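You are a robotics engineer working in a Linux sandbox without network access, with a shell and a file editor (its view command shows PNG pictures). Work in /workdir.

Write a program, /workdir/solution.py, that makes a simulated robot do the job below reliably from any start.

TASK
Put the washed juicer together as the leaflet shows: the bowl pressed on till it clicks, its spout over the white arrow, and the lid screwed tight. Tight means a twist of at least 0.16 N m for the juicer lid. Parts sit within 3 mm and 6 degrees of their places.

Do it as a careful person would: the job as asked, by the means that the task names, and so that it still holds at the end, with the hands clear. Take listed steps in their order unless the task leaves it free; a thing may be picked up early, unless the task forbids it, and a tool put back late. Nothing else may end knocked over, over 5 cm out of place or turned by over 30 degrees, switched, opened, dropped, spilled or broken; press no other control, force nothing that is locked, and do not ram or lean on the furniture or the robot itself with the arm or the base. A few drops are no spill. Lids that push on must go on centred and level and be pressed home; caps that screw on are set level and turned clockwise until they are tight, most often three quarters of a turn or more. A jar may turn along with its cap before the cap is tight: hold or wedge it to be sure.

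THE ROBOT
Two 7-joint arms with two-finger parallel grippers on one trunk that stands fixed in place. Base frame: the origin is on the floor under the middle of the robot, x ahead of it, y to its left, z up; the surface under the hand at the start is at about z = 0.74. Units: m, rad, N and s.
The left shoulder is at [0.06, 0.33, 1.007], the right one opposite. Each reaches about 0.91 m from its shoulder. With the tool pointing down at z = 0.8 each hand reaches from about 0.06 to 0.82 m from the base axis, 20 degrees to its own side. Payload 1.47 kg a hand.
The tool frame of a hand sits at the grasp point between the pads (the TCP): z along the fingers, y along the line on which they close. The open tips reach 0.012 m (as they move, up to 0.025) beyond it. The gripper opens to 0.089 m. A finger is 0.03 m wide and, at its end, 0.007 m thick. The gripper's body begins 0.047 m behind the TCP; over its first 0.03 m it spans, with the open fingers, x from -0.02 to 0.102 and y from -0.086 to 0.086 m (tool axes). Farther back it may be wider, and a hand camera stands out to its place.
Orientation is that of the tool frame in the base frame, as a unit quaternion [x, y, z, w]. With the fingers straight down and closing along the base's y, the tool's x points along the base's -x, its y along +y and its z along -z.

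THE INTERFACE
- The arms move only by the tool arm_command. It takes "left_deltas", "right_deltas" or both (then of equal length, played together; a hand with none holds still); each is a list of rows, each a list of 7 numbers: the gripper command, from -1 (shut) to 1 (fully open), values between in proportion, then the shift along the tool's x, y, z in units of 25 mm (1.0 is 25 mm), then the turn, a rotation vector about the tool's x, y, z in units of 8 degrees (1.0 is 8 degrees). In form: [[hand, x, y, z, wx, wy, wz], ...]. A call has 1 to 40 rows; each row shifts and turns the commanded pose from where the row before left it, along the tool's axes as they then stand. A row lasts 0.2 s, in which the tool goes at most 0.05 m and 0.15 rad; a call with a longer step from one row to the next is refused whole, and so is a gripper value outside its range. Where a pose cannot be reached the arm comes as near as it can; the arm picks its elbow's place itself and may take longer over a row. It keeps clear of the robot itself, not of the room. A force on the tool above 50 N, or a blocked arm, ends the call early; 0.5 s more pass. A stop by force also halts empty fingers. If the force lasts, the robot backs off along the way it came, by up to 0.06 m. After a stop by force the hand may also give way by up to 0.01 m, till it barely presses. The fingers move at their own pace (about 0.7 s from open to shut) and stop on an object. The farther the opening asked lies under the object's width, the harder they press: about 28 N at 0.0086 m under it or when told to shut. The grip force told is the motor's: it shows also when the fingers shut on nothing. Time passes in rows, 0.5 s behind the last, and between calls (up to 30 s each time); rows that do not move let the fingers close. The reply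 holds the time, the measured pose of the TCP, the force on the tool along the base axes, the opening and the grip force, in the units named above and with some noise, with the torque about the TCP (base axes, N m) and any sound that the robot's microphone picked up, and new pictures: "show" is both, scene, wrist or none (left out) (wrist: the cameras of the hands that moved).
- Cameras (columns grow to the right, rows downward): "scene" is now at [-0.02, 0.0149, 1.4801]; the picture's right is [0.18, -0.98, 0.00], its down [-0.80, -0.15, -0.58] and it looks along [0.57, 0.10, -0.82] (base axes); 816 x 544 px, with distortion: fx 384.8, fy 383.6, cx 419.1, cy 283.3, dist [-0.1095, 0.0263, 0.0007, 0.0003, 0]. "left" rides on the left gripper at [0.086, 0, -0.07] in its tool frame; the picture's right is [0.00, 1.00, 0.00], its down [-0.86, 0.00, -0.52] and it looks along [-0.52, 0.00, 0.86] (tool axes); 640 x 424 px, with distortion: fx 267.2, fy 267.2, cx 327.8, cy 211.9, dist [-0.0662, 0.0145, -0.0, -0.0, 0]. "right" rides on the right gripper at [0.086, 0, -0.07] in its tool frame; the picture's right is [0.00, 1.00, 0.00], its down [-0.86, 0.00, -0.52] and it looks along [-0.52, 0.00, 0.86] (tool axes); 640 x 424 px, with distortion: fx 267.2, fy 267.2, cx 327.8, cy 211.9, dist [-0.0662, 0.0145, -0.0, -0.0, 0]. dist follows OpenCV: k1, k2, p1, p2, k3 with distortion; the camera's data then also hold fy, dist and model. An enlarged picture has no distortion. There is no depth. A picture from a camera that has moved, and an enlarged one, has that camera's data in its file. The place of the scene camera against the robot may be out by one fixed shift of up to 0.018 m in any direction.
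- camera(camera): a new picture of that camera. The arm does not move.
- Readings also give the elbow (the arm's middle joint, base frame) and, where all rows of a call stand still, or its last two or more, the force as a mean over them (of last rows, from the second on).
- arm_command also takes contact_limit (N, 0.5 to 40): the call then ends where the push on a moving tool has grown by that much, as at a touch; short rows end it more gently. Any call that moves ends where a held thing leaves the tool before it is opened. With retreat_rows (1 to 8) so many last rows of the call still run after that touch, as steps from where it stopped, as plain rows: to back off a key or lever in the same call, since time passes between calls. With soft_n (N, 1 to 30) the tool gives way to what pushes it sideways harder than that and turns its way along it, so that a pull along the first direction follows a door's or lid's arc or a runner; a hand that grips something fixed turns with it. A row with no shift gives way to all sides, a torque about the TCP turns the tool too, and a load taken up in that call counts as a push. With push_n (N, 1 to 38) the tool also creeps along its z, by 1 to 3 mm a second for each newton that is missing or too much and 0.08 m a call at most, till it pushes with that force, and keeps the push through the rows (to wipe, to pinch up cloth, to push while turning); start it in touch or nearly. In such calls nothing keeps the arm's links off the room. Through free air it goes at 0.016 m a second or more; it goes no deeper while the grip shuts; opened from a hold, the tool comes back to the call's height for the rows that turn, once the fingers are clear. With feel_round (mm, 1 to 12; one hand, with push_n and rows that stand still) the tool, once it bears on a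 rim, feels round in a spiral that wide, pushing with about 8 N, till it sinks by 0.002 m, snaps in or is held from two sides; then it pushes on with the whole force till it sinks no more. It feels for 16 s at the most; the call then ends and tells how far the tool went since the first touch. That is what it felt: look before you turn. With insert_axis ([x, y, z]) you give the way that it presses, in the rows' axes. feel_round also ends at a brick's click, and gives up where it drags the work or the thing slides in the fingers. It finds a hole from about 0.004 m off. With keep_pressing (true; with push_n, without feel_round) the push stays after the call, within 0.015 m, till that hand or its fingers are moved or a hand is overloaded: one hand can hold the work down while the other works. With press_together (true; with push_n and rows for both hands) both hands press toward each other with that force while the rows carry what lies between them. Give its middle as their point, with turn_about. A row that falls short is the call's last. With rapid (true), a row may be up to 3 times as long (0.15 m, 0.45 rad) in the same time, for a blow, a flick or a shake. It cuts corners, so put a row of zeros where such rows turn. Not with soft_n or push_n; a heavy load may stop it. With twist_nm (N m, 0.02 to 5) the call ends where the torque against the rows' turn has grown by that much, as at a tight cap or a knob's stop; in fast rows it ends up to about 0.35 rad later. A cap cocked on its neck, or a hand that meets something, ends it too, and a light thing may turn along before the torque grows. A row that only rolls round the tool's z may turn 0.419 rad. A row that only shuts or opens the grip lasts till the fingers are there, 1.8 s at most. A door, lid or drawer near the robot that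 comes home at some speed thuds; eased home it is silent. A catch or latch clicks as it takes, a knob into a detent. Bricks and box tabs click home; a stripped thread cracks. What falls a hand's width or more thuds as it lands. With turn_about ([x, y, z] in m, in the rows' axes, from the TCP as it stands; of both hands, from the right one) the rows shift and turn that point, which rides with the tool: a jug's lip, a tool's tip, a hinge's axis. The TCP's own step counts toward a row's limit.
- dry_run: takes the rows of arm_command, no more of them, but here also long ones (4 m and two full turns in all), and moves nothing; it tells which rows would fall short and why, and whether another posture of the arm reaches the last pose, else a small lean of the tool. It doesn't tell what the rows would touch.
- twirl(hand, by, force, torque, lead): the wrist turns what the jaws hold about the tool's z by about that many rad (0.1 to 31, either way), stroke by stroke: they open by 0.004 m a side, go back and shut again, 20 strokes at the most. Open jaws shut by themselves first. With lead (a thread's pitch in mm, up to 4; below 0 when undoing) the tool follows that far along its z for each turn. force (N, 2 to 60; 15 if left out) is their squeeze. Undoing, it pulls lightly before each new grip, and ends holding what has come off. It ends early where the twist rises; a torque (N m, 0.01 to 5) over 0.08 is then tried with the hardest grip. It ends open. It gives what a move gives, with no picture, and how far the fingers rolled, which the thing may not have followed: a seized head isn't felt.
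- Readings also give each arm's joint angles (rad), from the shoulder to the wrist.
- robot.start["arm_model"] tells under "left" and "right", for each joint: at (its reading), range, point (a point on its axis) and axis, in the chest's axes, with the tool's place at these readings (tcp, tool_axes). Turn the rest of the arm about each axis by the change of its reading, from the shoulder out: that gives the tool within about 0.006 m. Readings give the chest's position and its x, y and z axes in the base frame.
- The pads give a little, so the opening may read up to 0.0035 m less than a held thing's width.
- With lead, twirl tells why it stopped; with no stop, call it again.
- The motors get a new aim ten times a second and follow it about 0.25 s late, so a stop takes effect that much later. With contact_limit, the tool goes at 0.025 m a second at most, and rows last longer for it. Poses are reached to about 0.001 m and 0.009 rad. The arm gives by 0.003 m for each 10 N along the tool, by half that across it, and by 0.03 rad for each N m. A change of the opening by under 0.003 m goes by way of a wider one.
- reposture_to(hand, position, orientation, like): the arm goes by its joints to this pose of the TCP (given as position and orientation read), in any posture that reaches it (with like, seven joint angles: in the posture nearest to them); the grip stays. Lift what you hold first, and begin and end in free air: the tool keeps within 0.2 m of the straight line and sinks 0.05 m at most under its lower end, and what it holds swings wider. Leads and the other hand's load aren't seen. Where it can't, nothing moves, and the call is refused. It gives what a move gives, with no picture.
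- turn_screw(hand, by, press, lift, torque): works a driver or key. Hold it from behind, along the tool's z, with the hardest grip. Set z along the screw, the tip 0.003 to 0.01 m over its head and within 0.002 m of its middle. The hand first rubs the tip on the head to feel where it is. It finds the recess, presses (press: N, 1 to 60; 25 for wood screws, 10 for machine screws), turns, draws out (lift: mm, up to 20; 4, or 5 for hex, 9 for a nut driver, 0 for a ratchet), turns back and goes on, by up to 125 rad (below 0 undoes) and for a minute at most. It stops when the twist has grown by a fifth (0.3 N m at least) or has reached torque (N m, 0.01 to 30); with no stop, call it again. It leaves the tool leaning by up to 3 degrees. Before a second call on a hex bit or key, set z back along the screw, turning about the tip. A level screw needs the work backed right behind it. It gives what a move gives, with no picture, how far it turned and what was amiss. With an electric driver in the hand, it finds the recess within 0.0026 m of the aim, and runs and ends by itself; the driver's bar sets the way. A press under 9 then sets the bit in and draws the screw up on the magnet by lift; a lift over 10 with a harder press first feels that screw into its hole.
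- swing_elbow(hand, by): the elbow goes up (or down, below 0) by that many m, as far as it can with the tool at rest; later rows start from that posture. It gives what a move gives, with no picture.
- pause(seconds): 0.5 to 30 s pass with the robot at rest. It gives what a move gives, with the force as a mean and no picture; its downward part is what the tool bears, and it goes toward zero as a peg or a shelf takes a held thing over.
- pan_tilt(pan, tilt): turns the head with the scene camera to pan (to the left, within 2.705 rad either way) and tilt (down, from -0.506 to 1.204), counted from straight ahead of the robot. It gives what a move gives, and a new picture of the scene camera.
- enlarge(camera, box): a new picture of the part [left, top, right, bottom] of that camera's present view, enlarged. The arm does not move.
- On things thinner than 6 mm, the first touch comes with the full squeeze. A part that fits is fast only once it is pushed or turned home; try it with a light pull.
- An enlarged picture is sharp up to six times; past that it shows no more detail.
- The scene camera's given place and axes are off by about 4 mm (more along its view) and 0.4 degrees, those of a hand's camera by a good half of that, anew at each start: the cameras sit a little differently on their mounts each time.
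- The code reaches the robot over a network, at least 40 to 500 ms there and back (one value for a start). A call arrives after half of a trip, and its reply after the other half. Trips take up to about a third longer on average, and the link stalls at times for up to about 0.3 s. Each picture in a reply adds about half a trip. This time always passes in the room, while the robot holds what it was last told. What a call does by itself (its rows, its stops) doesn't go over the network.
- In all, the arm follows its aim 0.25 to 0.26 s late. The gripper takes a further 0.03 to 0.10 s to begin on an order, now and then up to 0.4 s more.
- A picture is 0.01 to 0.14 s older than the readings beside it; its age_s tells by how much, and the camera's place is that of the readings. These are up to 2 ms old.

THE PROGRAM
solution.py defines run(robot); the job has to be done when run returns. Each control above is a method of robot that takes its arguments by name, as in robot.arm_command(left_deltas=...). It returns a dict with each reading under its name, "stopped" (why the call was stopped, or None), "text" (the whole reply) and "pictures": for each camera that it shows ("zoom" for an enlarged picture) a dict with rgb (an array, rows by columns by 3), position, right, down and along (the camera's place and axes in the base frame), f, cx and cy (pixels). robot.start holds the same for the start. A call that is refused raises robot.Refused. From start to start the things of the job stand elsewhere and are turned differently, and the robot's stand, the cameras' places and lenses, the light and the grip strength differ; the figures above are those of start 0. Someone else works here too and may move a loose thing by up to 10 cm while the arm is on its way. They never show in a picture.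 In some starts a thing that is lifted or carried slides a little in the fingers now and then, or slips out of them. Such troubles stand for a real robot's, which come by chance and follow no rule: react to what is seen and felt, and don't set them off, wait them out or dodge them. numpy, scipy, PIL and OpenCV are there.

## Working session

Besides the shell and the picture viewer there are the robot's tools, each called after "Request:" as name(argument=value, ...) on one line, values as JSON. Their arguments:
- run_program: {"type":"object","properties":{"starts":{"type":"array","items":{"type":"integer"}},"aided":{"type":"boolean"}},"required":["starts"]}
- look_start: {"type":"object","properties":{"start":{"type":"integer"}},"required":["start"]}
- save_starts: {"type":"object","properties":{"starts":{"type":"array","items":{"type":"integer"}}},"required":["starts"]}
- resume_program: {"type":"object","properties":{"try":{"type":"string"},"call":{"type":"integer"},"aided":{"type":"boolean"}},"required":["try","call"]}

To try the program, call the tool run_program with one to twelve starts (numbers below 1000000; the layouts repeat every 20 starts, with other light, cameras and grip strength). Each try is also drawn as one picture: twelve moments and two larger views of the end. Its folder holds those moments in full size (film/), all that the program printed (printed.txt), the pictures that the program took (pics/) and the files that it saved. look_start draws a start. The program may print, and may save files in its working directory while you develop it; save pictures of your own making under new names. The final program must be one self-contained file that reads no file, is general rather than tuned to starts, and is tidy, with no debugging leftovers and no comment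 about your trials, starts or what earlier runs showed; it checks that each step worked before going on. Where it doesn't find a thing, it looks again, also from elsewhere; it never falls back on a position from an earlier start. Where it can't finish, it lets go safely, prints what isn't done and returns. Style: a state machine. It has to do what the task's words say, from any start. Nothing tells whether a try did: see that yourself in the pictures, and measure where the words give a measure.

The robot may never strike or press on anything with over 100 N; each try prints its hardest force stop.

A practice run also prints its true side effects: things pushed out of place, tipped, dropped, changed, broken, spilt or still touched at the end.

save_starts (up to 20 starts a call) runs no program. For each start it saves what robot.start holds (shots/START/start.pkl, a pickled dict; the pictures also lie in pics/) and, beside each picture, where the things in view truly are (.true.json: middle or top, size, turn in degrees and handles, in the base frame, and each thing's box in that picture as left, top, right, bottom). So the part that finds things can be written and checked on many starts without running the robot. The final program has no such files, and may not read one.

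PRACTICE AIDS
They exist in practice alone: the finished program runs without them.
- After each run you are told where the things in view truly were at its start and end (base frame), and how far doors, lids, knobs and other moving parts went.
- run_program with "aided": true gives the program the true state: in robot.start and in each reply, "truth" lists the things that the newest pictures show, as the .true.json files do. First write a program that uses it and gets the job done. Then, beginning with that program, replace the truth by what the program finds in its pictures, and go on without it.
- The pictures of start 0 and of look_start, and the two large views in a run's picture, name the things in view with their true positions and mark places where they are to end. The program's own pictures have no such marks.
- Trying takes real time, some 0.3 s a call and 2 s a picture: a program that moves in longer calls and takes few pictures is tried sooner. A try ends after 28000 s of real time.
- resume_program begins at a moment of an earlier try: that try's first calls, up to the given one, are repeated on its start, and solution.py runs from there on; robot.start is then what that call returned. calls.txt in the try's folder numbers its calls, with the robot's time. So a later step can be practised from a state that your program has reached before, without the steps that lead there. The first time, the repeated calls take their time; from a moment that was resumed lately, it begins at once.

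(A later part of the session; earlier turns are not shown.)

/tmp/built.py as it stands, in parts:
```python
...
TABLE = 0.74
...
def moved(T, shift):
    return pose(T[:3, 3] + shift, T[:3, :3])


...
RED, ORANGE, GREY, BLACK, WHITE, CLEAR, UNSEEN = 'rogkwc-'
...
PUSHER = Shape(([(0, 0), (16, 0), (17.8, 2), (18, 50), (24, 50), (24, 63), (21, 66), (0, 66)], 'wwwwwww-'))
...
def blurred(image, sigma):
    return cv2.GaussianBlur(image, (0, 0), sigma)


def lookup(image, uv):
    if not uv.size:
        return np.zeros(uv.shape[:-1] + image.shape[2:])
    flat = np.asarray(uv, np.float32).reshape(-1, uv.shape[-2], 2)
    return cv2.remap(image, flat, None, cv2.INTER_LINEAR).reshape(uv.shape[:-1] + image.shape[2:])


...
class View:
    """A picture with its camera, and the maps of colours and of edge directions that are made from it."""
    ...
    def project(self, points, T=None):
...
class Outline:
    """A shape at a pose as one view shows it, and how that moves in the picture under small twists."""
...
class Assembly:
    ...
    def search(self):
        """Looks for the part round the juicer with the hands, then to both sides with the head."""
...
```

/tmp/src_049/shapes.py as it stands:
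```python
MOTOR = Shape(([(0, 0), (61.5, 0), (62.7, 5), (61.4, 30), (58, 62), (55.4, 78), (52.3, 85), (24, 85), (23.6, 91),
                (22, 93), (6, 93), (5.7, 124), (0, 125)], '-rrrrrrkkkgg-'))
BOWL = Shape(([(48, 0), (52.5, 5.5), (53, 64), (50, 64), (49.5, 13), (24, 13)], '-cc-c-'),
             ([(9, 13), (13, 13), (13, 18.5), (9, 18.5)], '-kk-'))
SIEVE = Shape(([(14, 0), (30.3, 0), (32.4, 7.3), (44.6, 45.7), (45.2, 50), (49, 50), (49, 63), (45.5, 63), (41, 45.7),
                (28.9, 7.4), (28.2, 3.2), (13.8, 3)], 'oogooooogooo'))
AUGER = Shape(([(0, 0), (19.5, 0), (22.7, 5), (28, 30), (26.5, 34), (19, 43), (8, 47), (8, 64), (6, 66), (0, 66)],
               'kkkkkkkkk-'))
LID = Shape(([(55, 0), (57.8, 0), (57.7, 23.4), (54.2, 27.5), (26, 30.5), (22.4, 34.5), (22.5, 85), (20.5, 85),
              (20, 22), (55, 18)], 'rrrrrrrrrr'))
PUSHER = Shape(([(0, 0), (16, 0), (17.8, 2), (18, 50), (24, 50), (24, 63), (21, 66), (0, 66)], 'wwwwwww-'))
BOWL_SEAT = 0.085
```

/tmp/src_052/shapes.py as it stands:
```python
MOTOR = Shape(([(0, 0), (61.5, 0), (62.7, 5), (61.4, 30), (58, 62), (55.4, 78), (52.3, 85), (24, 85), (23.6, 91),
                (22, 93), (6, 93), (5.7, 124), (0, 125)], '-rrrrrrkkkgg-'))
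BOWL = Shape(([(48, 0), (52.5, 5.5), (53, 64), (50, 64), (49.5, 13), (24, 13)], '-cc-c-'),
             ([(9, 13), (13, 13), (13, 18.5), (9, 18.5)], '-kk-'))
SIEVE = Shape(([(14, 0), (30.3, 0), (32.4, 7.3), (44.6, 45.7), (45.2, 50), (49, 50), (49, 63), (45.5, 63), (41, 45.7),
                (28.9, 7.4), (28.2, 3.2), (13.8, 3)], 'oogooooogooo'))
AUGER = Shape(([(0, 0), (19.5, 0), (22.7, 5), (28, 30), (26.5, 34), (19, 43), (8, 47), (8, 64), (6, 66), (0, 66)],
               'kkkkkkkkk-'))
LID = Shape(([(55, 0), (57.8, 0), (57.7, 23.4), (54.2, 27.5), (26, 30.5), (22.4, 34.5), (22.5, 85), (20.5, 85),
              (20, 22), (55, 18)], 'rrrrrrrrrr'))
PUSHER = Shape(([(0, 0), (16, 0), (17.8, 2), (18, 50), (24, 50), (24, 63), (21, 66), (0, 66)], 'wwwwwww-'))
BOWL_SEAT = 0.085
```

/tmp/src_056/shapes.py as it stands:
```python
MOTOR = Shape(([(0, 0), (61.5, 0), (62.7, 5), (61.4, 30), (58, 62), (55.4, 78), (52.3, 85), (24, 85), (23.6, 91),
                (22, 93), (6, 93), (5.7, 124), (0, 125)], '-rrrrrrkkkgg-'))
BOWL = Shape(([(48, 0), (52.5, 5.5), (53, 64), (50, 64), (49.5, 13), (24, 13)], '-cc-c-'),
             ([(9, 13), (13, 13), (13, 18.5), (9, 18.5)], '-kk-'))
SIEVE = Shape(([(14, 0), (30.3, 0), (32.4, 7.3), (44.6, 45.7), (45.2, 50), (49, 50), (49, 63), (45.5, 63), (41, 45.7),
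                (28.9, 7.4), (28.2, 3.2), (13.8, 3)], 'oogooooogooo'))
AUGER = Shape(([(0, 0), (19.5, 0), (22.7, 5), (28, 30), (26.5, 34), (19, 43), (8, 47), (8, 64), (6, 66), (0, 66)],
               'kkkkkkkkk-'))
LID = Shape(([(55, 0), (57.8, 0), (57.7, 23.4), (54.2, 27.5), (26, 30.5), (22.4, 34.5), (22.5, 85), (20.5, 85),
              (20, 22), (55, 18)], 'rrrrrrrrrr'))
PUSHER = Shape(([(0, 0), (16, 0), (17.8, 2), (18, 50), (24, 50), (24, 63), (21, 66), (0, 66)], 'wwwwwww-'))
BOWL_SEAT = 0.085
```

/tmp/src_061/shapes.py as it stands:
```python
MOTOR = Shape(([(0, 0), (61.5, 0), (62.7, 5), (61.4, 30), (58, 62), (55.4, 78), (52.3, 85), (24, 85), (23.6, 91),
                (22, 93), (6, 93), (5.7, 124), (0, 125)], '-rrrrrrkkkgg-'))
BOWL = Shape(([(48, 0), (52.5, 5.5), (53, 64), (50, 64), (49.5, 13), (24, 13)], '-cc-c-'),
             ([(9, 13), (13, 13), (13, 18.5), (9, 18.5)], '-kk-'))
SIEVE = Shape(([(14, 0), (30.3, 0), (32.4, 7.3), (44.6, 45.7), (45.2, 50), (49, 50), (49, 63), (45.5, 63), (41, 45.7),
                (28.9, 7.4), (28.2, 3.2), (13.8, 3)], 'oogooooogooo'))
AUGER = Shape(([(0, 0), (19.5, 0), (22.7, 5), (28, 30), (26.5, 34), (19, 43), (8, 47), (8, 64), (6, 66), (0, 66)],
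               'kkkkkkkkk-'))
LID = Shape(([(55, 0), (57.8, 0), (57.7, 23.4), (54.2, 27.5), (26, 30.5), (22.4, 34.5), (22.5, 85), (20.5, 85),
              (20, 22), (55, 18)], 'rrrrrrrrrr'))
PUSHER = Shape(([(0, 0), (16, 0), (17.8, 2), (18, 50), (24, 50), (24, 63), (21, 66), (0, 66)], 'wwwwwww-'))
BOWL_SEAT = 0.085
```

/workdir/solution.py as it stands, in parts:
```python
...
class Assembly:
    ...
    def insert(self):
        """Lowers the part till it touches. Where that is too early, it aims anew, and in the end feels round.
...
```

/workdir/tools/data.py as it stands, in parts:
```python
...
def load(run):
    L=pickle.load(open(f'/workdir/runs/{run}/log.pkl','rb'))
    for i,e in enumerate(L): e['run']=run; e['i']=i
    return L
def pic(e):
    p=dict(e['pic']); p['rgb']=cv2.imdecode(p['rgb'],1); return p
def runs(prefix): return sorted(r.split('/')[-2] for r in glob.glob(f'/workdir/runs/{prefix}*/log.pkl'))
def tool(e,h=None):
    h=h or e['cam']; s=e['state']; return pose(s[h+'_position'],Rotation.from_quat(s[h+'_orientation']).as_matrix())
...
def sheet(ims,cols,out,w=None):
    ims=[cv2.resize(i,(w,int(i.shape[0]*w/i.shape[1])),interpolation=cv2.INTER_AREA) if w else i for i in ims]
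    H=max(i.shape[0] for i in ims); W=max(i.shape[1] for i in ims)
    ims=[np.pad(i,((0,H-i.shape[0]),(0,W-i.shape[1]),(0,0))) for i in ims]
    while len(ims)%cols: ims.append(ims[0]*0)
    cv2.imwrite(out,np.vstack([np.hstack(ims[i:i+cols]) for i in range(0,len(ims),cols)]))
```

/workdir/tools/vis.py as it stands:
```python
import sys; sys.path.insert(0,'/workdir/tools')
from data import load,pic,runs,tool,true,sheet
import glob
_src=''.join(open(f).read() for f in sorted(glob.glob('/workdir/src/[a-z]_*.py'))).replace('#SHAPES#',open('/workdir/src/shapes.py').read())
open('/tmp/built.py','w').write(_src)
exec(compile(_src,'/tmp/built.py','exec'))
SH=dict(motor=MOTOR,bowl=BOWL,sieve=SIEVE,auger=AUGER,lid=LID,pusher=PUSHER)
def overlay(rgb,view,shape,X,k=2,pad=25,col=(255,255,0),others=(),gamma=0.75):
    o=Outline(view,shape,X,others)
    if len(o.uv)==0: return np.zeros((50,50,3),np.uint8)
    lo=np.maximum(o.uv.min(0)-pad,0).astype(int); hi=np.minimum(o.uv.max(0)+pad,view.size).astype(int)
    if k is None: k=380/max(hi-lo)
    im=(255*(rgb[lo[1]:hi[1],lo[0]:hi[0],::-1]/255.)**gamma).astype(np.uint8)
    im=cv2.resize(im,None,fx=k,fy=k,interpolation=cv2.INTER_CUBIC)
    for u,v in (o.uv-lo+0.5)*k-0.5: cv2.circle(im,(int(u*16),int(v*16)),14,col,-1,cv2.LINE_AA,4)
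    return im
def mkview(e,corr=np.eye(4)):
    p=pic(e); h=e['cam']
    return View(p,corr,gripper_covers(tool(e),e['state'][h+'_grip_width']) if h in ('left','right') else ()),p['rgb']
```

Request:
run_program(starts=[194,196,200,202,203], aided=true)

```text
start 194: the program ran to its end; ended at 685 s after 318 calls; force stops 0; side effects: jc pusher on the floor; picture: runs/064_start194/film.png
truly, at the start (base frame, m): juicer sieve middle [0.7, -0.126, 0.771], turned 95.0 degrees; juicer auger middle [0.448, -0.184, 0.773], turned -107.0 degrees; juicer pusher middle [0.703, -0.225, 0.773], turned -114.0 degrees; juicer bowl middle [0.661, 0.148, 0.772], turned 7.0 degrees; juicer lid middle [0.486, 0.128, 0.782], turned -37.0 degrees; juicer motor middle [0.57, -0.075, 0.802], turned -90.0 degrees; blue bottle hood middle [0.465, 0.315, 0.762], turned 90.0 degrees; pink bottle hood middle [0.555, 0.315, 0.762], turned 90.0 degrees; yellow bottle hood middle [0.645, 0.315, 0.762], turned 90.0 degrees; yellow bottle collar middle [0.455, 0.405, 0.751], turned 90.0 degrees; blue bottle collar middle [0.545, 0.405, 0.751], turned 90.0 degrees
truly, at the end (base frame, m): juicer sieve middle [0.571, -0.075, 0.87], turned 109.0 degrees; juicer pusher middle [-0.112, 1.015, 0.033], turned -158.0 degrees; juicer bowl middle [0.549, -0.086, 0.857], turned -89.0 degrees; juicer lid middle [0.57, -0.075, 0.922], turned -48.0 degrees; baby bottle caddy middle [0.595, 0.625, 0.76], turned -90.0 degrees; yellow bottle collar middle [0.455, 0.405, 0.751], turned 90.0 degrees; sediment cartridge middle [0.655, -0.655, 0.785], turned 90.0 degrees; blue baby bottle middle [0.465, 0.925, 0.8], turned -130.0 degrees; blue bottle collar middle [0.545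, 0.405, 0.751], turned 90.0 degrees; blue bottle hood middle [0.465, 0.315, 0.762], turned 90.0 degrees; pink baby bottle middle [0.55, 0.925, 0.8], turned 90.0 degrees
carry: the part slipped out of the fingers
search: the pusher is not to be seen
search: the pusher is not to be seen
Not done: the pusher is not in its place.

start 196: the program ran to its end; ended at 263 s after 149 calls; force stops 0; side effects: jc auger is still touched; picture: runs/064_start196/film.png
truly, at the start (base frame, m): juicer sieve middle [0.683, -0.185, 0.771], turned -147.0 degrees; juicer auger middle [0.726, -0.061, 0.773], turned 122.0 degrees; juicer pusher middle [0.418, -0.096, 0.773], turned 23.0 degrees; juicer bowl middle [0.648, 0.183, 0.772], turned -151.0 degrees; juicer lid middle [0.425, 0.114, 0.782], turned -95.0 degrees; juicer motor middle [0.57, -0.025, 0.802], turned -90.0 degrees; blue bottle hood middle [0.465, 0.365, 0.762], turned 90.0 degrees; pink bottle hood middle [0.555, 0.365, 0.762], turned 90.0 degrees
truly, at the end (base frame, m): juicer sieve middle [0.57, -0.025, 0.87], turned -134.0 degrees; juicer auger middle [0.737, -0.151, 0.786], turned -156.0 degrees; juicer pusher middle [0.418, -0.096, 0.773], turned 23.0 degrees; juicer bowl middle [0.548, -0.035, 0.857], turned -93.0 degrees; juicer lid middle [0.425, 0.114, 0.782], turned -95.0 degrees; juicer motor middle [0.57, -0.025, 0.802], turned -90.0 degrees; juicer leaflet middle [0.912, -0.04, 0.873], turned -88.0 degrees; yellow bottle collar middle [0.455, 0.455, 0.751], turned 90.0 degrees; baby bottle caddy middle [0.595, 0.675, 0.76], turned -90.0 degrees; blue bottle collar middle [0.545, 0.455, 0.751], turned 90.0 degrees; blue bottle hood middle [0.465, 0.365, 0.762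], turned 90.0 degrees; pink bottle hood middle [0.555, 0.365, 0.762], turned 90.0 degrees
carry: the part slipped out of the fingers
carry: the part slipped out of the fingers
set_down: stopped in row 5 (right hand): the arm was blocked (forearm on something outside); the commanded pose is now the measured one
lower: stopped in row 3 (right hand): the arm was blocked (forearm on something outside); the commanded pose is now the measured one
lower: stopped in row 3 (right hand): the arm was blocked (forearm on something outside); the commanded pose is now the measured one
lower: stopped in row 1 (right hand): the arm was blocked (forearm on something outside); the commanded pose is now the measured one
lower: stopped in row 1 (right hand): the arm was blocked (forearm on something outside); the commanded pose is now the measured one
lower: stopped in row 1 (right hand): the arm was blocked (forearm on something outside); the commanded pose is now the measured one
lower: stopped in row 1 (right hand): the arm was blocked (forearm on something outside); the commanded pose is now the measured one
lower: stopped in row 3 (right hand): the arm was blocked (forearm on something outside); the commanded pose is now the measured one
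lower: stopped in row 2 (right hand): the arm was blocked (forearm on something outside); the commanded pose is now the measured one
lower: stopped in row 1 (right hand): the arm was blocked (forearm on something outside); the commanded pose is now the measured one
lower: stopped in row 1 (right hand): the arm was blocked (forearm on something outside); the commanded pose is now the measured one
lower: stopped in row 1 (right hand): the arm was blocked (forearm on something outside); the commanded pose is now the measured one
lower: stopped in row 1 (right hand): the arm was blocked (forearm on something outside); the commanded pose is now the measured one
lower: stopped in row 2 (right hand): the arm was blocked (forearm on something outside); the commanded pose is now the measured one
Not done: the auger is not in its place; the lid is not in its place; the pusher is not in its place.

start 200: the program ran to its end; ended at 839 s after 337 calls; force stops 0; side effects: none; picture: runs/064_start200/film.png
truly, at the start (base frame, m): juicer sieve middle [0.64, -0.172, 0.771], turned 91.0 degrees; juicer auger middle [0.716, -0.052, 0.773], turned -37.0 degrees; juicer pusher middle [0.43, -0.172, 0.773], turned 73.0 degrees; juicer bowl middle [0.569, 0.222, 0.772], turned 49.0 degrees; juicer lid middle [0.406, 0.022, 0.782], turned 59.0 degrees; juicer motor middle [0.57, -0.025, 0.802], turned -90.0 degrees; blue bottle hood middle [0.465, 0.365, 0.762], turned 90.0 degrees; pink bottle hood middle [0.555, 0.365, 0.762], turned 90.0 degrees; yellow bottle hood middle [0.645, 0.365, 0.762], turned 90.0 degrees; yellow bottle collar middle [0.455, 0.455, 0.751], turned 90.0 degrees
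truly, at the end (base frame, m): juicer sieve middle [0.571, -0.025, 0.87], turned 107.0 degrees; juicer pusher middle [0.576, -0.347, 0.761], turned 168.0 degrees; juicer bowl middle [0.549, -0.036, 0.857], turned -90.0 degrees; juicer lid middle [0.57, -0.025, 0.922], turned 97.0 degrees; yellow bottle collar middle [0.455, 0.455, 0.751], turned 90.0 degrees; baby bottle caddy middle [0.595, 0.675, 0.76], turned -90.0 degrees; blue bottle collar middle [0.545, 0.455, 0.751], turned 90.0 degrees; blue bottle hood middle [0.465, 0.365, 0.762], turned 90.0 degrees; sediment cartridge middle [0.655, -0.605, 0.785], turned 90.0 degrees; pink bottle hood middle [0.555, 0.365, 0.762], turned 90.0 degrees; pink bottle collar middle [0.635, 0.455, 0.751], turned 90.0 degrees; blue baby bottle middle [0.465, 0.975, 0.8], turned -130.0 degrees
carry: the part slipped out of the fingers
carry: the part slipped out of the fingers
search: the pusher is not to be seen
search: the pusher is not to be seen
Not done: the pusher is not in its place.

start 202: the program ran to its end; ended at 515 s after 275 calls; force stops 0; side effects: none; picture: runs/064_start202/film.png
truly, at the start (base frame, m): juicer sieve middle [0.695, -0.195, 0.771], turned 18.0 degrees; juicer auger middle [0.524, -0.239, 0.773], turned 32.0 degrees; juicer pusher middle [0.436, -0.136, 0.773], turned -161.0 degrees; juicer bowl middle [0.622, 0.224, 0.772], turned 166.0 degrees; juicer lid middle [0.414, 0.059, 0.782], turned 72.0 degrees; juicer motor middle [0.57, -0.025, 0.802], turned -90.0 degrees
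truly, at the end (base frame, m): juicer sieve middle [0.571, -0.025, 0.87], turned 31.0 degrees; juicer pusher middle [0.569, -0.025, 0.947], turned -146.0 degrees; juicer bowl middle [0.549, -0.036, 0.857], turned -90.0 degrees; juicer lid middle [0.57, -0.025, 0.922], turned 32.0 degrees; yellow bottle collar middle [0.455, 0.455, 0.751], turned 90.0 degrees; mineral cartridge middle [0.605, -0.675, 0.785], turned 90.0 degrees; baby bottle caddy middle [0.595, 0.675, 0.76], turned -90.0 degrees; blue bottle collar middle [0.545, 0.455, 0.751], turned 90.0 degrees; filter seal middle [0.53, -0.815, 0.76], turned 90.0 degrees; blue bottle hood middle [0.465, 0.365, 0.762], turned 90.0 degrees; sediment cartridge middle [0.655, -0.605, 0.785], turned 90.0 degrees; pink bottle hood middle [0.555, 0.365, 0.762], turned 90.0 degrees; filter seal middle [0.53, -0.89, 0.76], turned 90.0 degrees; pink bottle collar middle [0.635, 0.455, 0.751], turned 90.0 degrees; blue baby bottle middle [0.465, 0.975, 0.8], turned -130.0 degrees; seal board middle [0.53, -0.89, 0.749], turned -90.0 degrees
close_in: the sieve is not where it was
The juicer is put together.

start 203: the program ran to its end; ended at 699 s after 328 calls; force stops 0; side effects: none; picture: runs/064_start203/film.png
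truly, at the start (base frame, m): juicer sieve middle [0.411, 0.052, 0.771], turned -40.0 degrees; juicer auger middle [0.593, -0.04, 0.773], turned -14.0 degrees; juicer pusher middle [0.482, -0.071, 0.773], turned -97.0 degrees; juicer bowl middle [0.63, 0.342, 0.772], turned -74.0 degrees; juicer lid middle [0.457, 0.343, 0.782], turned 168.0 degrees; juicer motor middle [0.57, 0.075, 0.802], turned -90.0 degrees; blue bottle hood middle [0.465, 0.465, 0.762], turned 90.0 degrees; pink bottle hood middle [0.555, 0.465, 0.762], turned 90.0 degrees; yellow bottle collar middle [0.455, 0.555, 0.751], turned 90.0 degrees
truly, at the end (base frame, m): juicer sieve middle [0.57, 0.076, 0.87], turned -40.0 degrees; juicer pusher middle [0.57, 0.076, 0.947], turned 93.0 degrees; juicer bowl middle [0.548, 0.064, 0.857], turned -91.0 degrees; juicer lid middle [0.57, 0.075, 0.922], turned 142.0 degrees; yellow bottle collar middle [0.455, 0.555, 0.751], turned 90.0 degrees; blue bottle hood middle [0.465, 0.465, 0.762], turned 90.0 degrees; filter seal middle [0.53, -0.715, 0.76], turned 90.0 degrees; blue bottle collar middle [0.545, 0.555, 0.751], turned 90.0 degrees; mineral cartridge middle [0.605, -0.575, 0.785], turned 90.0 degrees; filter seal middle [0.53, -0.79, 0.76], turned 90.0 degrees; pink bottle hood middle [0.555, 0.465, 0.762], turned 90.0 degrees; seal board middle [0.53, -0.79, 0.749], turned -90.0 degrees; sediment cartridge middle [0.655, -0.505, 0.785], turned 90.0 degrees; baby bottle caddy middle [0.595, 0.775, 0.76], turned -90.0 degrees; pink bottle collar middle [0.635, 0.555, 0.751], turned 90.0 degrees; filter seal middle [0.53, -0.865, 0.76], turned 90.0 degrees
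carry: the arm fell short
close_in: the fingers touched something
close_in: the fingers touched something
close_in: the fingers touched something
close_in: the fingers touched something
The juicer is put together.
```

```bash
cd /workdir && cp dev/cand_061.py solution.py; show(){ grep -E "FORCED|NO PLAN|LAID|!!|choose +($2)|set_down|carry +($2)" runs/064_start$1/trace.txt | sed -E 's/ +/ /g; s/\([0-9.]+s\)//; s/ err \[[^]]*\]//' | cut -c1-140; }; echo == 196; show 196 auger | head -22; echo == 203; show 203 auger | head -40; python3 - <<'EOF'
import sys; sys.path.insert(0,'/workdir/tools')
from data import *
L=load('064_start196'); e=L[-1]; s=e['state']; print(e['n'],e['tag'],s['right_position'],s['right_elbow'],s['right_joint angles'],np.round(tool(e,'right')[:3,:3],2))
L=load('064_start200'); E=[e for e in L if e['name']=='pusher']
z=[e for e in E if e['cam']=='zoom']; r=[e for e in E if e['cam']=='right' and e['tag']=='search']
ims=[cv2.imread('/workdir/runs/064_start196/film/'+sorted(__import__('os').listdir('/workdir/runs/064_start196/film'))[-1]),pic(z[-1-4])['rgb'][...,::-1],pic(r[2])['rgb'][...,::-1]]
sheet(ims,3,'/tmp/m.png',560)
EOF
```

```text
== 196
 77 137.7 FORCED LAY 78
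 77 137.7 choose auger r at [727 -60 773] t0 plan c1.9 seat0 lam45 lean 45/33 roll -1.7/-0.5 goal [0.73 0.2 0.76] t78 
 88 156.3 !! carry Trouble('the part slipped out of the fingers')
 88 156.3 carry auger r at [725 -62 773] t0 
 99 184.7 FORCED LAY 122
 99 184.7 choose auger r at [736 -83 768] t78 plan c2.6 seat0 lam75 lean 15/47 roll 0.1/-0.3 goal [ 0.76 -0.2 0.78] t122 
104 193.0 FORCED LAY 122
104 193.0 choose auger r at [752 -92 767] t76 plan c1.8 seat0 lam90 lean 20/32 roll -1.2/2.0 goal [ 0.76 -0.26 0.78] t122 
115 210.0 !! carry Trouble('the part slipped out of the fingers')
115 210.0 carry auger r at [752 -92 768] t79 
122 222.1 choose auger r at [ 779 -114 768] t76 plan c8.2 seat0 lam90 lean 20/75 roll -1.0/0.4 goal [ 0.72 -0.14 0.75] t15 
133 246.6 carry auger r at [ 731 -136 806] t15 w 57.4 over -69.9 
136 249.4 !! set_down Trouble('stopped in row 5 (right hand): the arm was blocked (forearm on something outside); the commanded pose is now 
136 249.4 set_down auger r at [ 737 -144 797] t14 t14 w 57.4 over -80.0 
137 250.4 !! lower Trouble('stopped in row 3 (right hand): the arm was blocked (forearm on something outside); the commanded pose is now the
138 251.5 !! lower Trouble('stopped in row 3 (right hand): the arm was blocked (forearm on something outside); the commanded pose is now the
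139 252.6 !! lower Trouble('stopped in row 1 (right hand): the arm was blocked (forearm on something outside); the commanded pose is now the
140 253.3 !! lower Trouble('stopped in row 1 (right hand): the arm was blocked (forearm on something outside); the commanded pose is now the
141 254.4 !! lower Trouble('stopped in row 1 (right hand): the arm was blocked (forearm on something outside); the commanded pose is now the
142 255.1 !! lower Trouble('stopped in row 1 (right hand): the arm was blocked (forearm on something outside); the commanded pose is now the
143 256.1 !! lower Trouble('stopped in row 3 (right hand): the arm was blocked (forearm on something outside); the commanded pose is now the
144 257.1 !! lower Trouble('stopped in row 2 (right hand): the arm was blocked (forearm on something outside); the commanded pose is now the
== 203
 78 160.3 FORCED LAY 78
 78 160.3 choose auger r at [593 -39 773] t0 plan c1.7 seat0 lam45 lean 45/33 roll -1.3/-0.3 goal [ 0.75 -0.15 0.76] t78 
 89 185.5 carry auger r at [ 716 -149 796] t78 w 57.8 over -55.2 
 92 189.9 set_down auger r at [ 716 -148 767] t78 t78 w 57.8 over -84.1 
 99 202.6 FORCED LAY 122
 99 202.6 choose auger l at [ 730 -141 763] t118 plan c1.3 seat0 lam150 lean 34/28 roll 0.1/-0.8 goal [0.61 0.26 0.78] t122 
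107 217.4 FORCED LAY 122
107 217.4 choose auger l at [ 719 -138 768] t81 plan c4.9 seat0 lam60 lean 25/62 roll 0.6/1.2 goal [ 0.69 -0.13 0.78] t122 
118 239.3 carry auger l at [ 660 -137 794] t122 w 57.7 over -33.1 
121 243.6 set_down auger l at [ 660 -136 764] t122 t123 w 57.7 over -63.2 
128 258.3 choose auger r at [ 656 -126 763] t122 plan c6.5 seat0 lam60 lean 62/45 roll 0.4/-1.2 goal [ 0.6 -0.05 0.75] t15 
139 284.9 !! carry Trouble('the arm fell short')
139 284.9 carry auger r at [ 634 -106 822] t81 w 57.1 over -27.8 
147 301.3 choose auger r at [ 634 -106 768] t78 plan c2.6 seat1 lam30 lean 50/30 roll -0.6/1.5 goal [0.57 0.07 0.84] t0 
155 320.3 !! close_in Trouble('the fingers touched something')
162 332.9 choose auger r at [ 634 -106 768] t78 plan c3.2 seat1 lam30 lean 50/30 roll -0.7/1.5 goal [0.57 0.07 0.84] t0 
170 353.9 !! close_in Trouble('the fingers touched something')
177 366.7 choose auger r at [ 634 -106 768] t78 plan c5.6 seat1 lam30 lean 50/30 roll -0.6/1.5 goal [0.57 0.07 0.84] t0 
185 386.6 !! close_in Trouble('the fingers touched something')
192 399.9 choose auger r at [ 634 -106 768] t78 plan c6.2 seat1 lam30 lean 50/30 roll -0.7/1.5 goal [0.57 0.07 0.84] t0 
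200 419.9 !! close_in Trouble('the fingers touched something')
207 432.7 choose auger r at [ 634 -106 768] t78 plan c8.5 seat1 lam30 lean 50/30 roll -0.6/1.5 goal [0.57 0.07 0.84] t0 
219 462.9 carry auger r at [612 31 951] t1 w 16.0 over 73.5 
284 601.9 FORCED LAY 83
298 635.3 set_down pusher l at [681 272 761] t83 t83 w 47.2 over -157.2 
134 set_down [0.719, -0.1435, 0.8068] [0.2596, -0.5272, 0.9099] [-0.96, 1.869, 1.381, 1.744, -3.049, 0.33, 1.178] [[ 0.2   0.51  0.84]
 [ 0.15 -0.86  0.48]
 [ 0.97  0.03 -0.25]]
```

View /tmp/m.png

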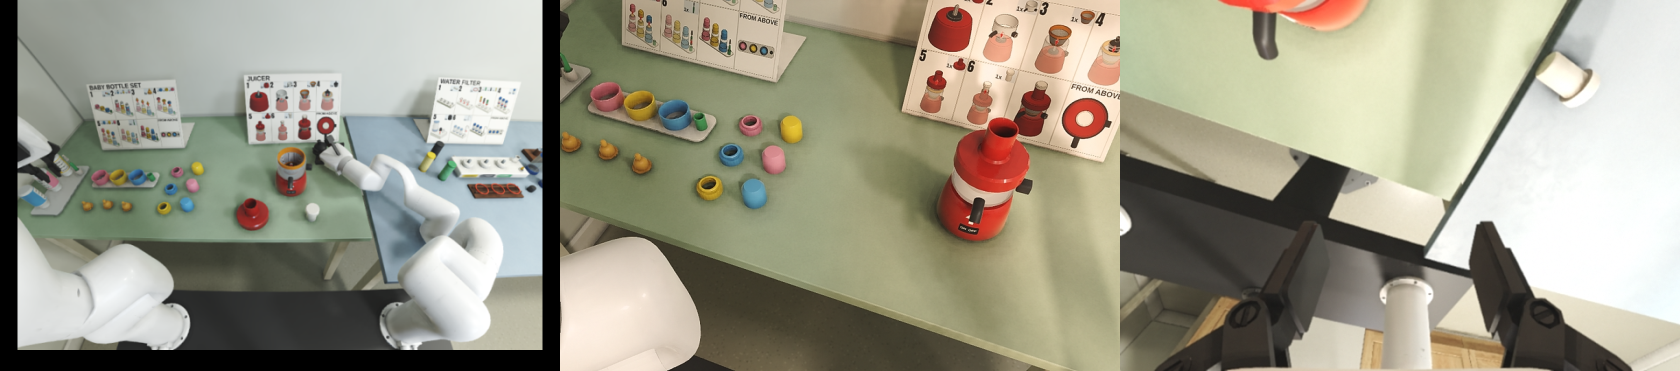

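```bash
cd /workdir && cat > /tmp/a.py <<'EOF'
import sys; sys.path.insert(0,'/workdir/tools')
from vis import *
import re,collections
# leans and outcomes
rows=[]
for f in sorted(glob.glob('/workdir/runs/0[3-6]*/trace.txt')):
    T=open(f).read().split('\n'); cur=None
    for l in T:
        g=re.search(r'choose +(\w+).* seat(\d) lam(\d+) lean (\d+)/(\d+)',l)
        if g: cur=[f.split('/')[-2],g[1],int(g[4]),int(g[5]),'ok']; rows.append(cur)
        elif '!!' in l and cur and cur[4]=='ok' and any(k in l for k in('fell short','blocked','touched','stopped in')): cur[4]=re.search(r'!! (\w+)',l)[1]+':'+[k for k in('fell short','blocked','touched','stopped in') if k in l][0]
C=collections.defaultdict(collections.Counter)
for r in rows:
    m=max(r[2:4])
    if m>31: C[m//10*10][r[4]]+=1
for k in sorted(C): print(k,dict(C[k]))
print([r for r in rows if r[4]!='ok' and max(r[2:4])>31])
L=load('064_start203')
for e in L:
    if e['tag']=='close_in' and e['name']=='auger' and 148<e['n']<216: s=e['state']; print(e['n'],s['right_position'],s['right_force'],s['right_wrist_torque'],s['right_elbow'])
EOF
python3 /tmp/a.py; cat > /tmp/b.py <<'EOF'
import sys; sys.path.insert(0,'/workdir/tools')
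from vis import *
def maps(rgb):
    r,g,b=np.moveaxis(np.log(blurred(rgb.astype(np.float32),0.8)+10),2,0)
    light,green,warm=(r+g+b)/3,g-(r+b)/2,(r-b)/2
    t=green>0.7*np.percentile(green,90); t&=light>=np.percentile(light[t],40)
    return [m-np.median(m[t]) for m in (light,green,warm)]
A=[]
for run in runs('058')+runs('052')+runs('064'):
    L=load(run); e=[e for e in L if e['cam']=='zoom' and e['tag']=='survey'][1]; p=pic(e); v=View(p); v.T=moved(v.T,e['shift']); M=maps(p['rgb'])
    o=Outline(v,PUSHER,e['X']['pusher']); uv=v.project(o.skin)[None]
    m=e['X']['motor'][:3,3]; B=np.array([(x,m[1]-y,TABLE) for x in np.linspace(.4,.7,10) for y in (.37,.4,.43)]); ub=v.project(B)[None]
    A.append([np.percentile(lookup(M[2],uv),q) for q in (20,50)]+[np.percentile(lookup(M[2],ub),q) for q in (50,90)]+[np.median(lookup(v.colours[WHITE],ub)),np.median(lookup(M[1],uv)),np.median(lookup(M[1],ub))])
np.set_printoptions(precision=2,suppress=True,linewidth=200); A=np.array(A)
print('pusher warm p20,p50 | blue warm p50,p90 | WHITE on blue | green pusher, blue'); print(np.percentile(A,[0,10,50,90,100],axis=0))
EOF
python3 /tmp/b.py
```

```text
30 {'ok': 9}
40 {'ok': 48, 'close_in:fell short': 1}
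50 {'ok': 40, 'close_in:touched': 4}
60 {'close_in:touched': 5, 'ok': 37, 'carry:fell short': 1}
70 {'close_in:touched': 1, 'ok': 4, 'set_down:blocked': 1}
[['031_start10', 'sieve', 45, 66, 'close_in:touched'], ['031_start10', 'sieve', 45, 66, 'close_in:touched'], ['031_start10', 'sieve', 75, 36, 'close_in:touched'], ['031_start10', 'sieve', 45, 66, 'close_in:touched'], ['031_start10', 'sieve', 45, 66, 'close_in:touched'], ['054_start167', 'lid', 34, 60, 'close_in:touched'], ['063_start202', 'auger', 31, 45, 'close_in:fell short'], ['064_start196', 'auger', 20, 75, 'set_down:blocked'], ['064_start203', 'auger', 62, 45, 'carry:fell short'], ['064_start203', 'auger', 50, 30, 'close_in:touched'], ['064_start203', 'auger', 50, 30, 'close_in:touched'], ['064_start203', 'auger', 50, 30, 'close_in:touched'], ['064_start203', 'auger', 50, 30, 'close_in:touched']]
151 [0.5632, -0.1107, 0.8069] [-0.2, -0.2, -0.2] [0.02, 0.0, 0.01] [0.1481, -0.1301, 1.2065]
154 [0.5784, -0.1081, 0.7925] [0.7, -0.4, 0.7] [0.01, 0.03, -0.02] [0.1637, -0.1156, 1.1849]
166 [0.5635, -0.0967, 0.8102] [-0.5, -0.8, -0.5] [0.02, -0.02, 0.01] [0.0747, -0.0792, 1.1664]
169 [0.5775, -0.1002, 0.7964] [-0.5, -0.7, -0.1] [0.0, 0.02, 0.02] [0.0932, -0.0769, 1.1584]
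181 [0.5642, -0.1102, 0.8081] [0.5, -0.1, 0.7] [-0.02, -0.01, 0.0] [0.1436, -0.1255, 1.2032]
184 [0.5849, -0.1078, 0.7902] [0.7, 0.2, 0.2] [0.02, -0.02, -0.02] [0.1717, -0.1137, 1.1833]
196 [0.5644, -0.0966, 0.8096] [0.6, 0.1, -0.4] [0.03, -0.01, 0.03] [0.0773, -0.0784, 1.1667]
199 [0.5802, -0.1002, 0.7961] [-0.2, -0.5, -0.6] [0.0, -0.02, 0.01] [0.0987, -0.0764, 1.1575]
211 [0.5634, -0.112, 0.8071] [0.8, 0.4, 0.2] [-0.05, -0.01, 0.02] [0.1502, -0.1253, 1.2072]
214 [0.593, -0.108, 0.7809] [0.4, 0.2, 0.7] [0.01, 0.02, 0.01] [0.1753, -0.1118, 1.1746]
pusher warm p20,p50 | blue warm p50,p90 | WHITE on blue | green pusher, blue
[[-0.07 -0.03 -0.17 -0.17  0.   -0.11 -0.13]
 [-0.02 -0.01 -0.12 -0.12  0.98 -0.1  -0.12]
 [ 0.    0.01 -0.09 -0.09  1.   -0.08 -0.11]
 [ 0.02  0.03 -0.06  0.    1.   -0.07 -0.1 ]
 [ 0.05  0.07  0.    0.    1.   -0.06  0.  ]]
```

```bash
cd /workdir && python3 - <<'EOF'
import sys; sys.path.insert(0,'/workdir/tools')
from vis import *
import os
L=load('064_start203'); e=[e for e in L if e['n']==154][0]; T=tool(e); print(np.round(T,3)); print(e['state']['right_joint angles'], e['state']['text'][:600]); print({k:(v['centre'],v['tilt']) for k,v in e['truth'].items() if k in SH})
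print(sorted(os.listdir('/workdir/runs/064_start203/film')))
print([ (x['n'],x['truth']['pusher']['centre']) for x in L if x['cam']=='zoom' and 140<x['n']<240])
fs=sorted(glob.glob('/workdir/runs/064_start203/film/*'))
f=min(fs,key=lambda f:min(abs(int(f.split('_')[-1][:-5])-t) for t in (317,350,383,416,449)))
print(f); sheet([pic(e)['rgb'][...,::-1],cv2.imread(f)],2,'/tmp/m.png',640)
EOF
grep -h -E "search|survey +lid" runs/054*/trace.txt | grep lid | head -5
```

```text
[[ 0.628 -0.089  0.773  0.578]
 [-0.252 -0.963  0.094 -0.108]
 [ 0.737 -0.254 -0.627  0.792]
 [ 0.     0.     0.     1.   ]]
[-1.854, -0.796, 2.32, 2.423, 0.003, -0.627, 1.07] time: 318.3
left_position: [0.3604, 0.6202, 1.0601]
left_orientation: [0.926, 0.376, 0.001, 0.0]
left_force: [0.7, -0.2, 0.6]
left_wrist_torque: [0.0, -0.01, 0.0]
left_grip_width: 0.0725
left_gripper_force: 0.1
left_joint angles: [-0.784, -0.209, 0.012, 1.997, 0.003, 1.354, 0.0]
left_elbow: [0.0547, 0.3216, 1.3054]
right_position: [0.5784, -0.1081, 0.7925]
right_orientation: [0.897, -0.095, 0.421, -0.097]
right_force: [0.7, -0.4, 0.7]
right_wrist_torque: [0.01, 0.03, -0.02]
right_grip_width: 0.0449
right_gripper_force: 0.0
right_joint angles: [-1.854, -0.796, 2.32, 2.423, 0.003, -0.627, 1.07]

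{'sieve': ([0.57, 0.076, 0.87], 0), 'auger': ([0.635, -0.106, 0.768], 79), 'pusher': ([0.482, -0.07, 0.773], 0), 'bowl': ([0.548, 0.064, 0.857], 0), 'lid': ([0.457, 0.343, 0.782], 0), 'motor': ([0.57, 0.075, 0.802], 0)}
['00_0s.png', '01_46s.png', '02_73s.png', '03_113s.png', '04_160s.png', '05_203s.png', '06_273s.png', '07_333s.png', '08_433s.png', '09_581s.png', '10_635s.png', '11_699s.png']
[(146, [0.482, -0.071, 0.773]), (161, [0.482, -0.07, 0.773]), (176, [0.484, -0.07, 0.773]), (191, [0.486, -0.063, 0.773]), (206, [0.487, -0.062, 0.773]), (233, [0.487, -0.062, 0.773])]
/workdir/runs/064_start203/film/07_333s.png
183  329.7 survey   lid    r at [513  57 783] t0 err [1.6 2.3 0.6] t0 leaflet 0.850 edge 0.368 front 0.479 (0.7s)
201  361.0 survey   lid    r at [ 503 -341  780] t120 err [-1.8  1.3 -0.6] t120 leaflet 0.850 edge 0.368 front 0.479 (2.9s)
223  404.1 survey   lid    r at [ 482 -306  783] t0 err [-1.4  1.   1.4] t0 leaflet 0.850 edge 0.368 front 0.479 (0.7s)
195  477.6 survey   lid    l at [467 280 782] t0 err [-2.1  0.3  0.5] t0 leaflet 0.846 edge 0.368 front 0.437 (0.7s)
213  509.3 survey   lid    l at [638 181 783] t0 err [-1.6  0.9  1.3] t0 leaflet 0.846 edge 0.368 front 0.437 (0.5s)
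```

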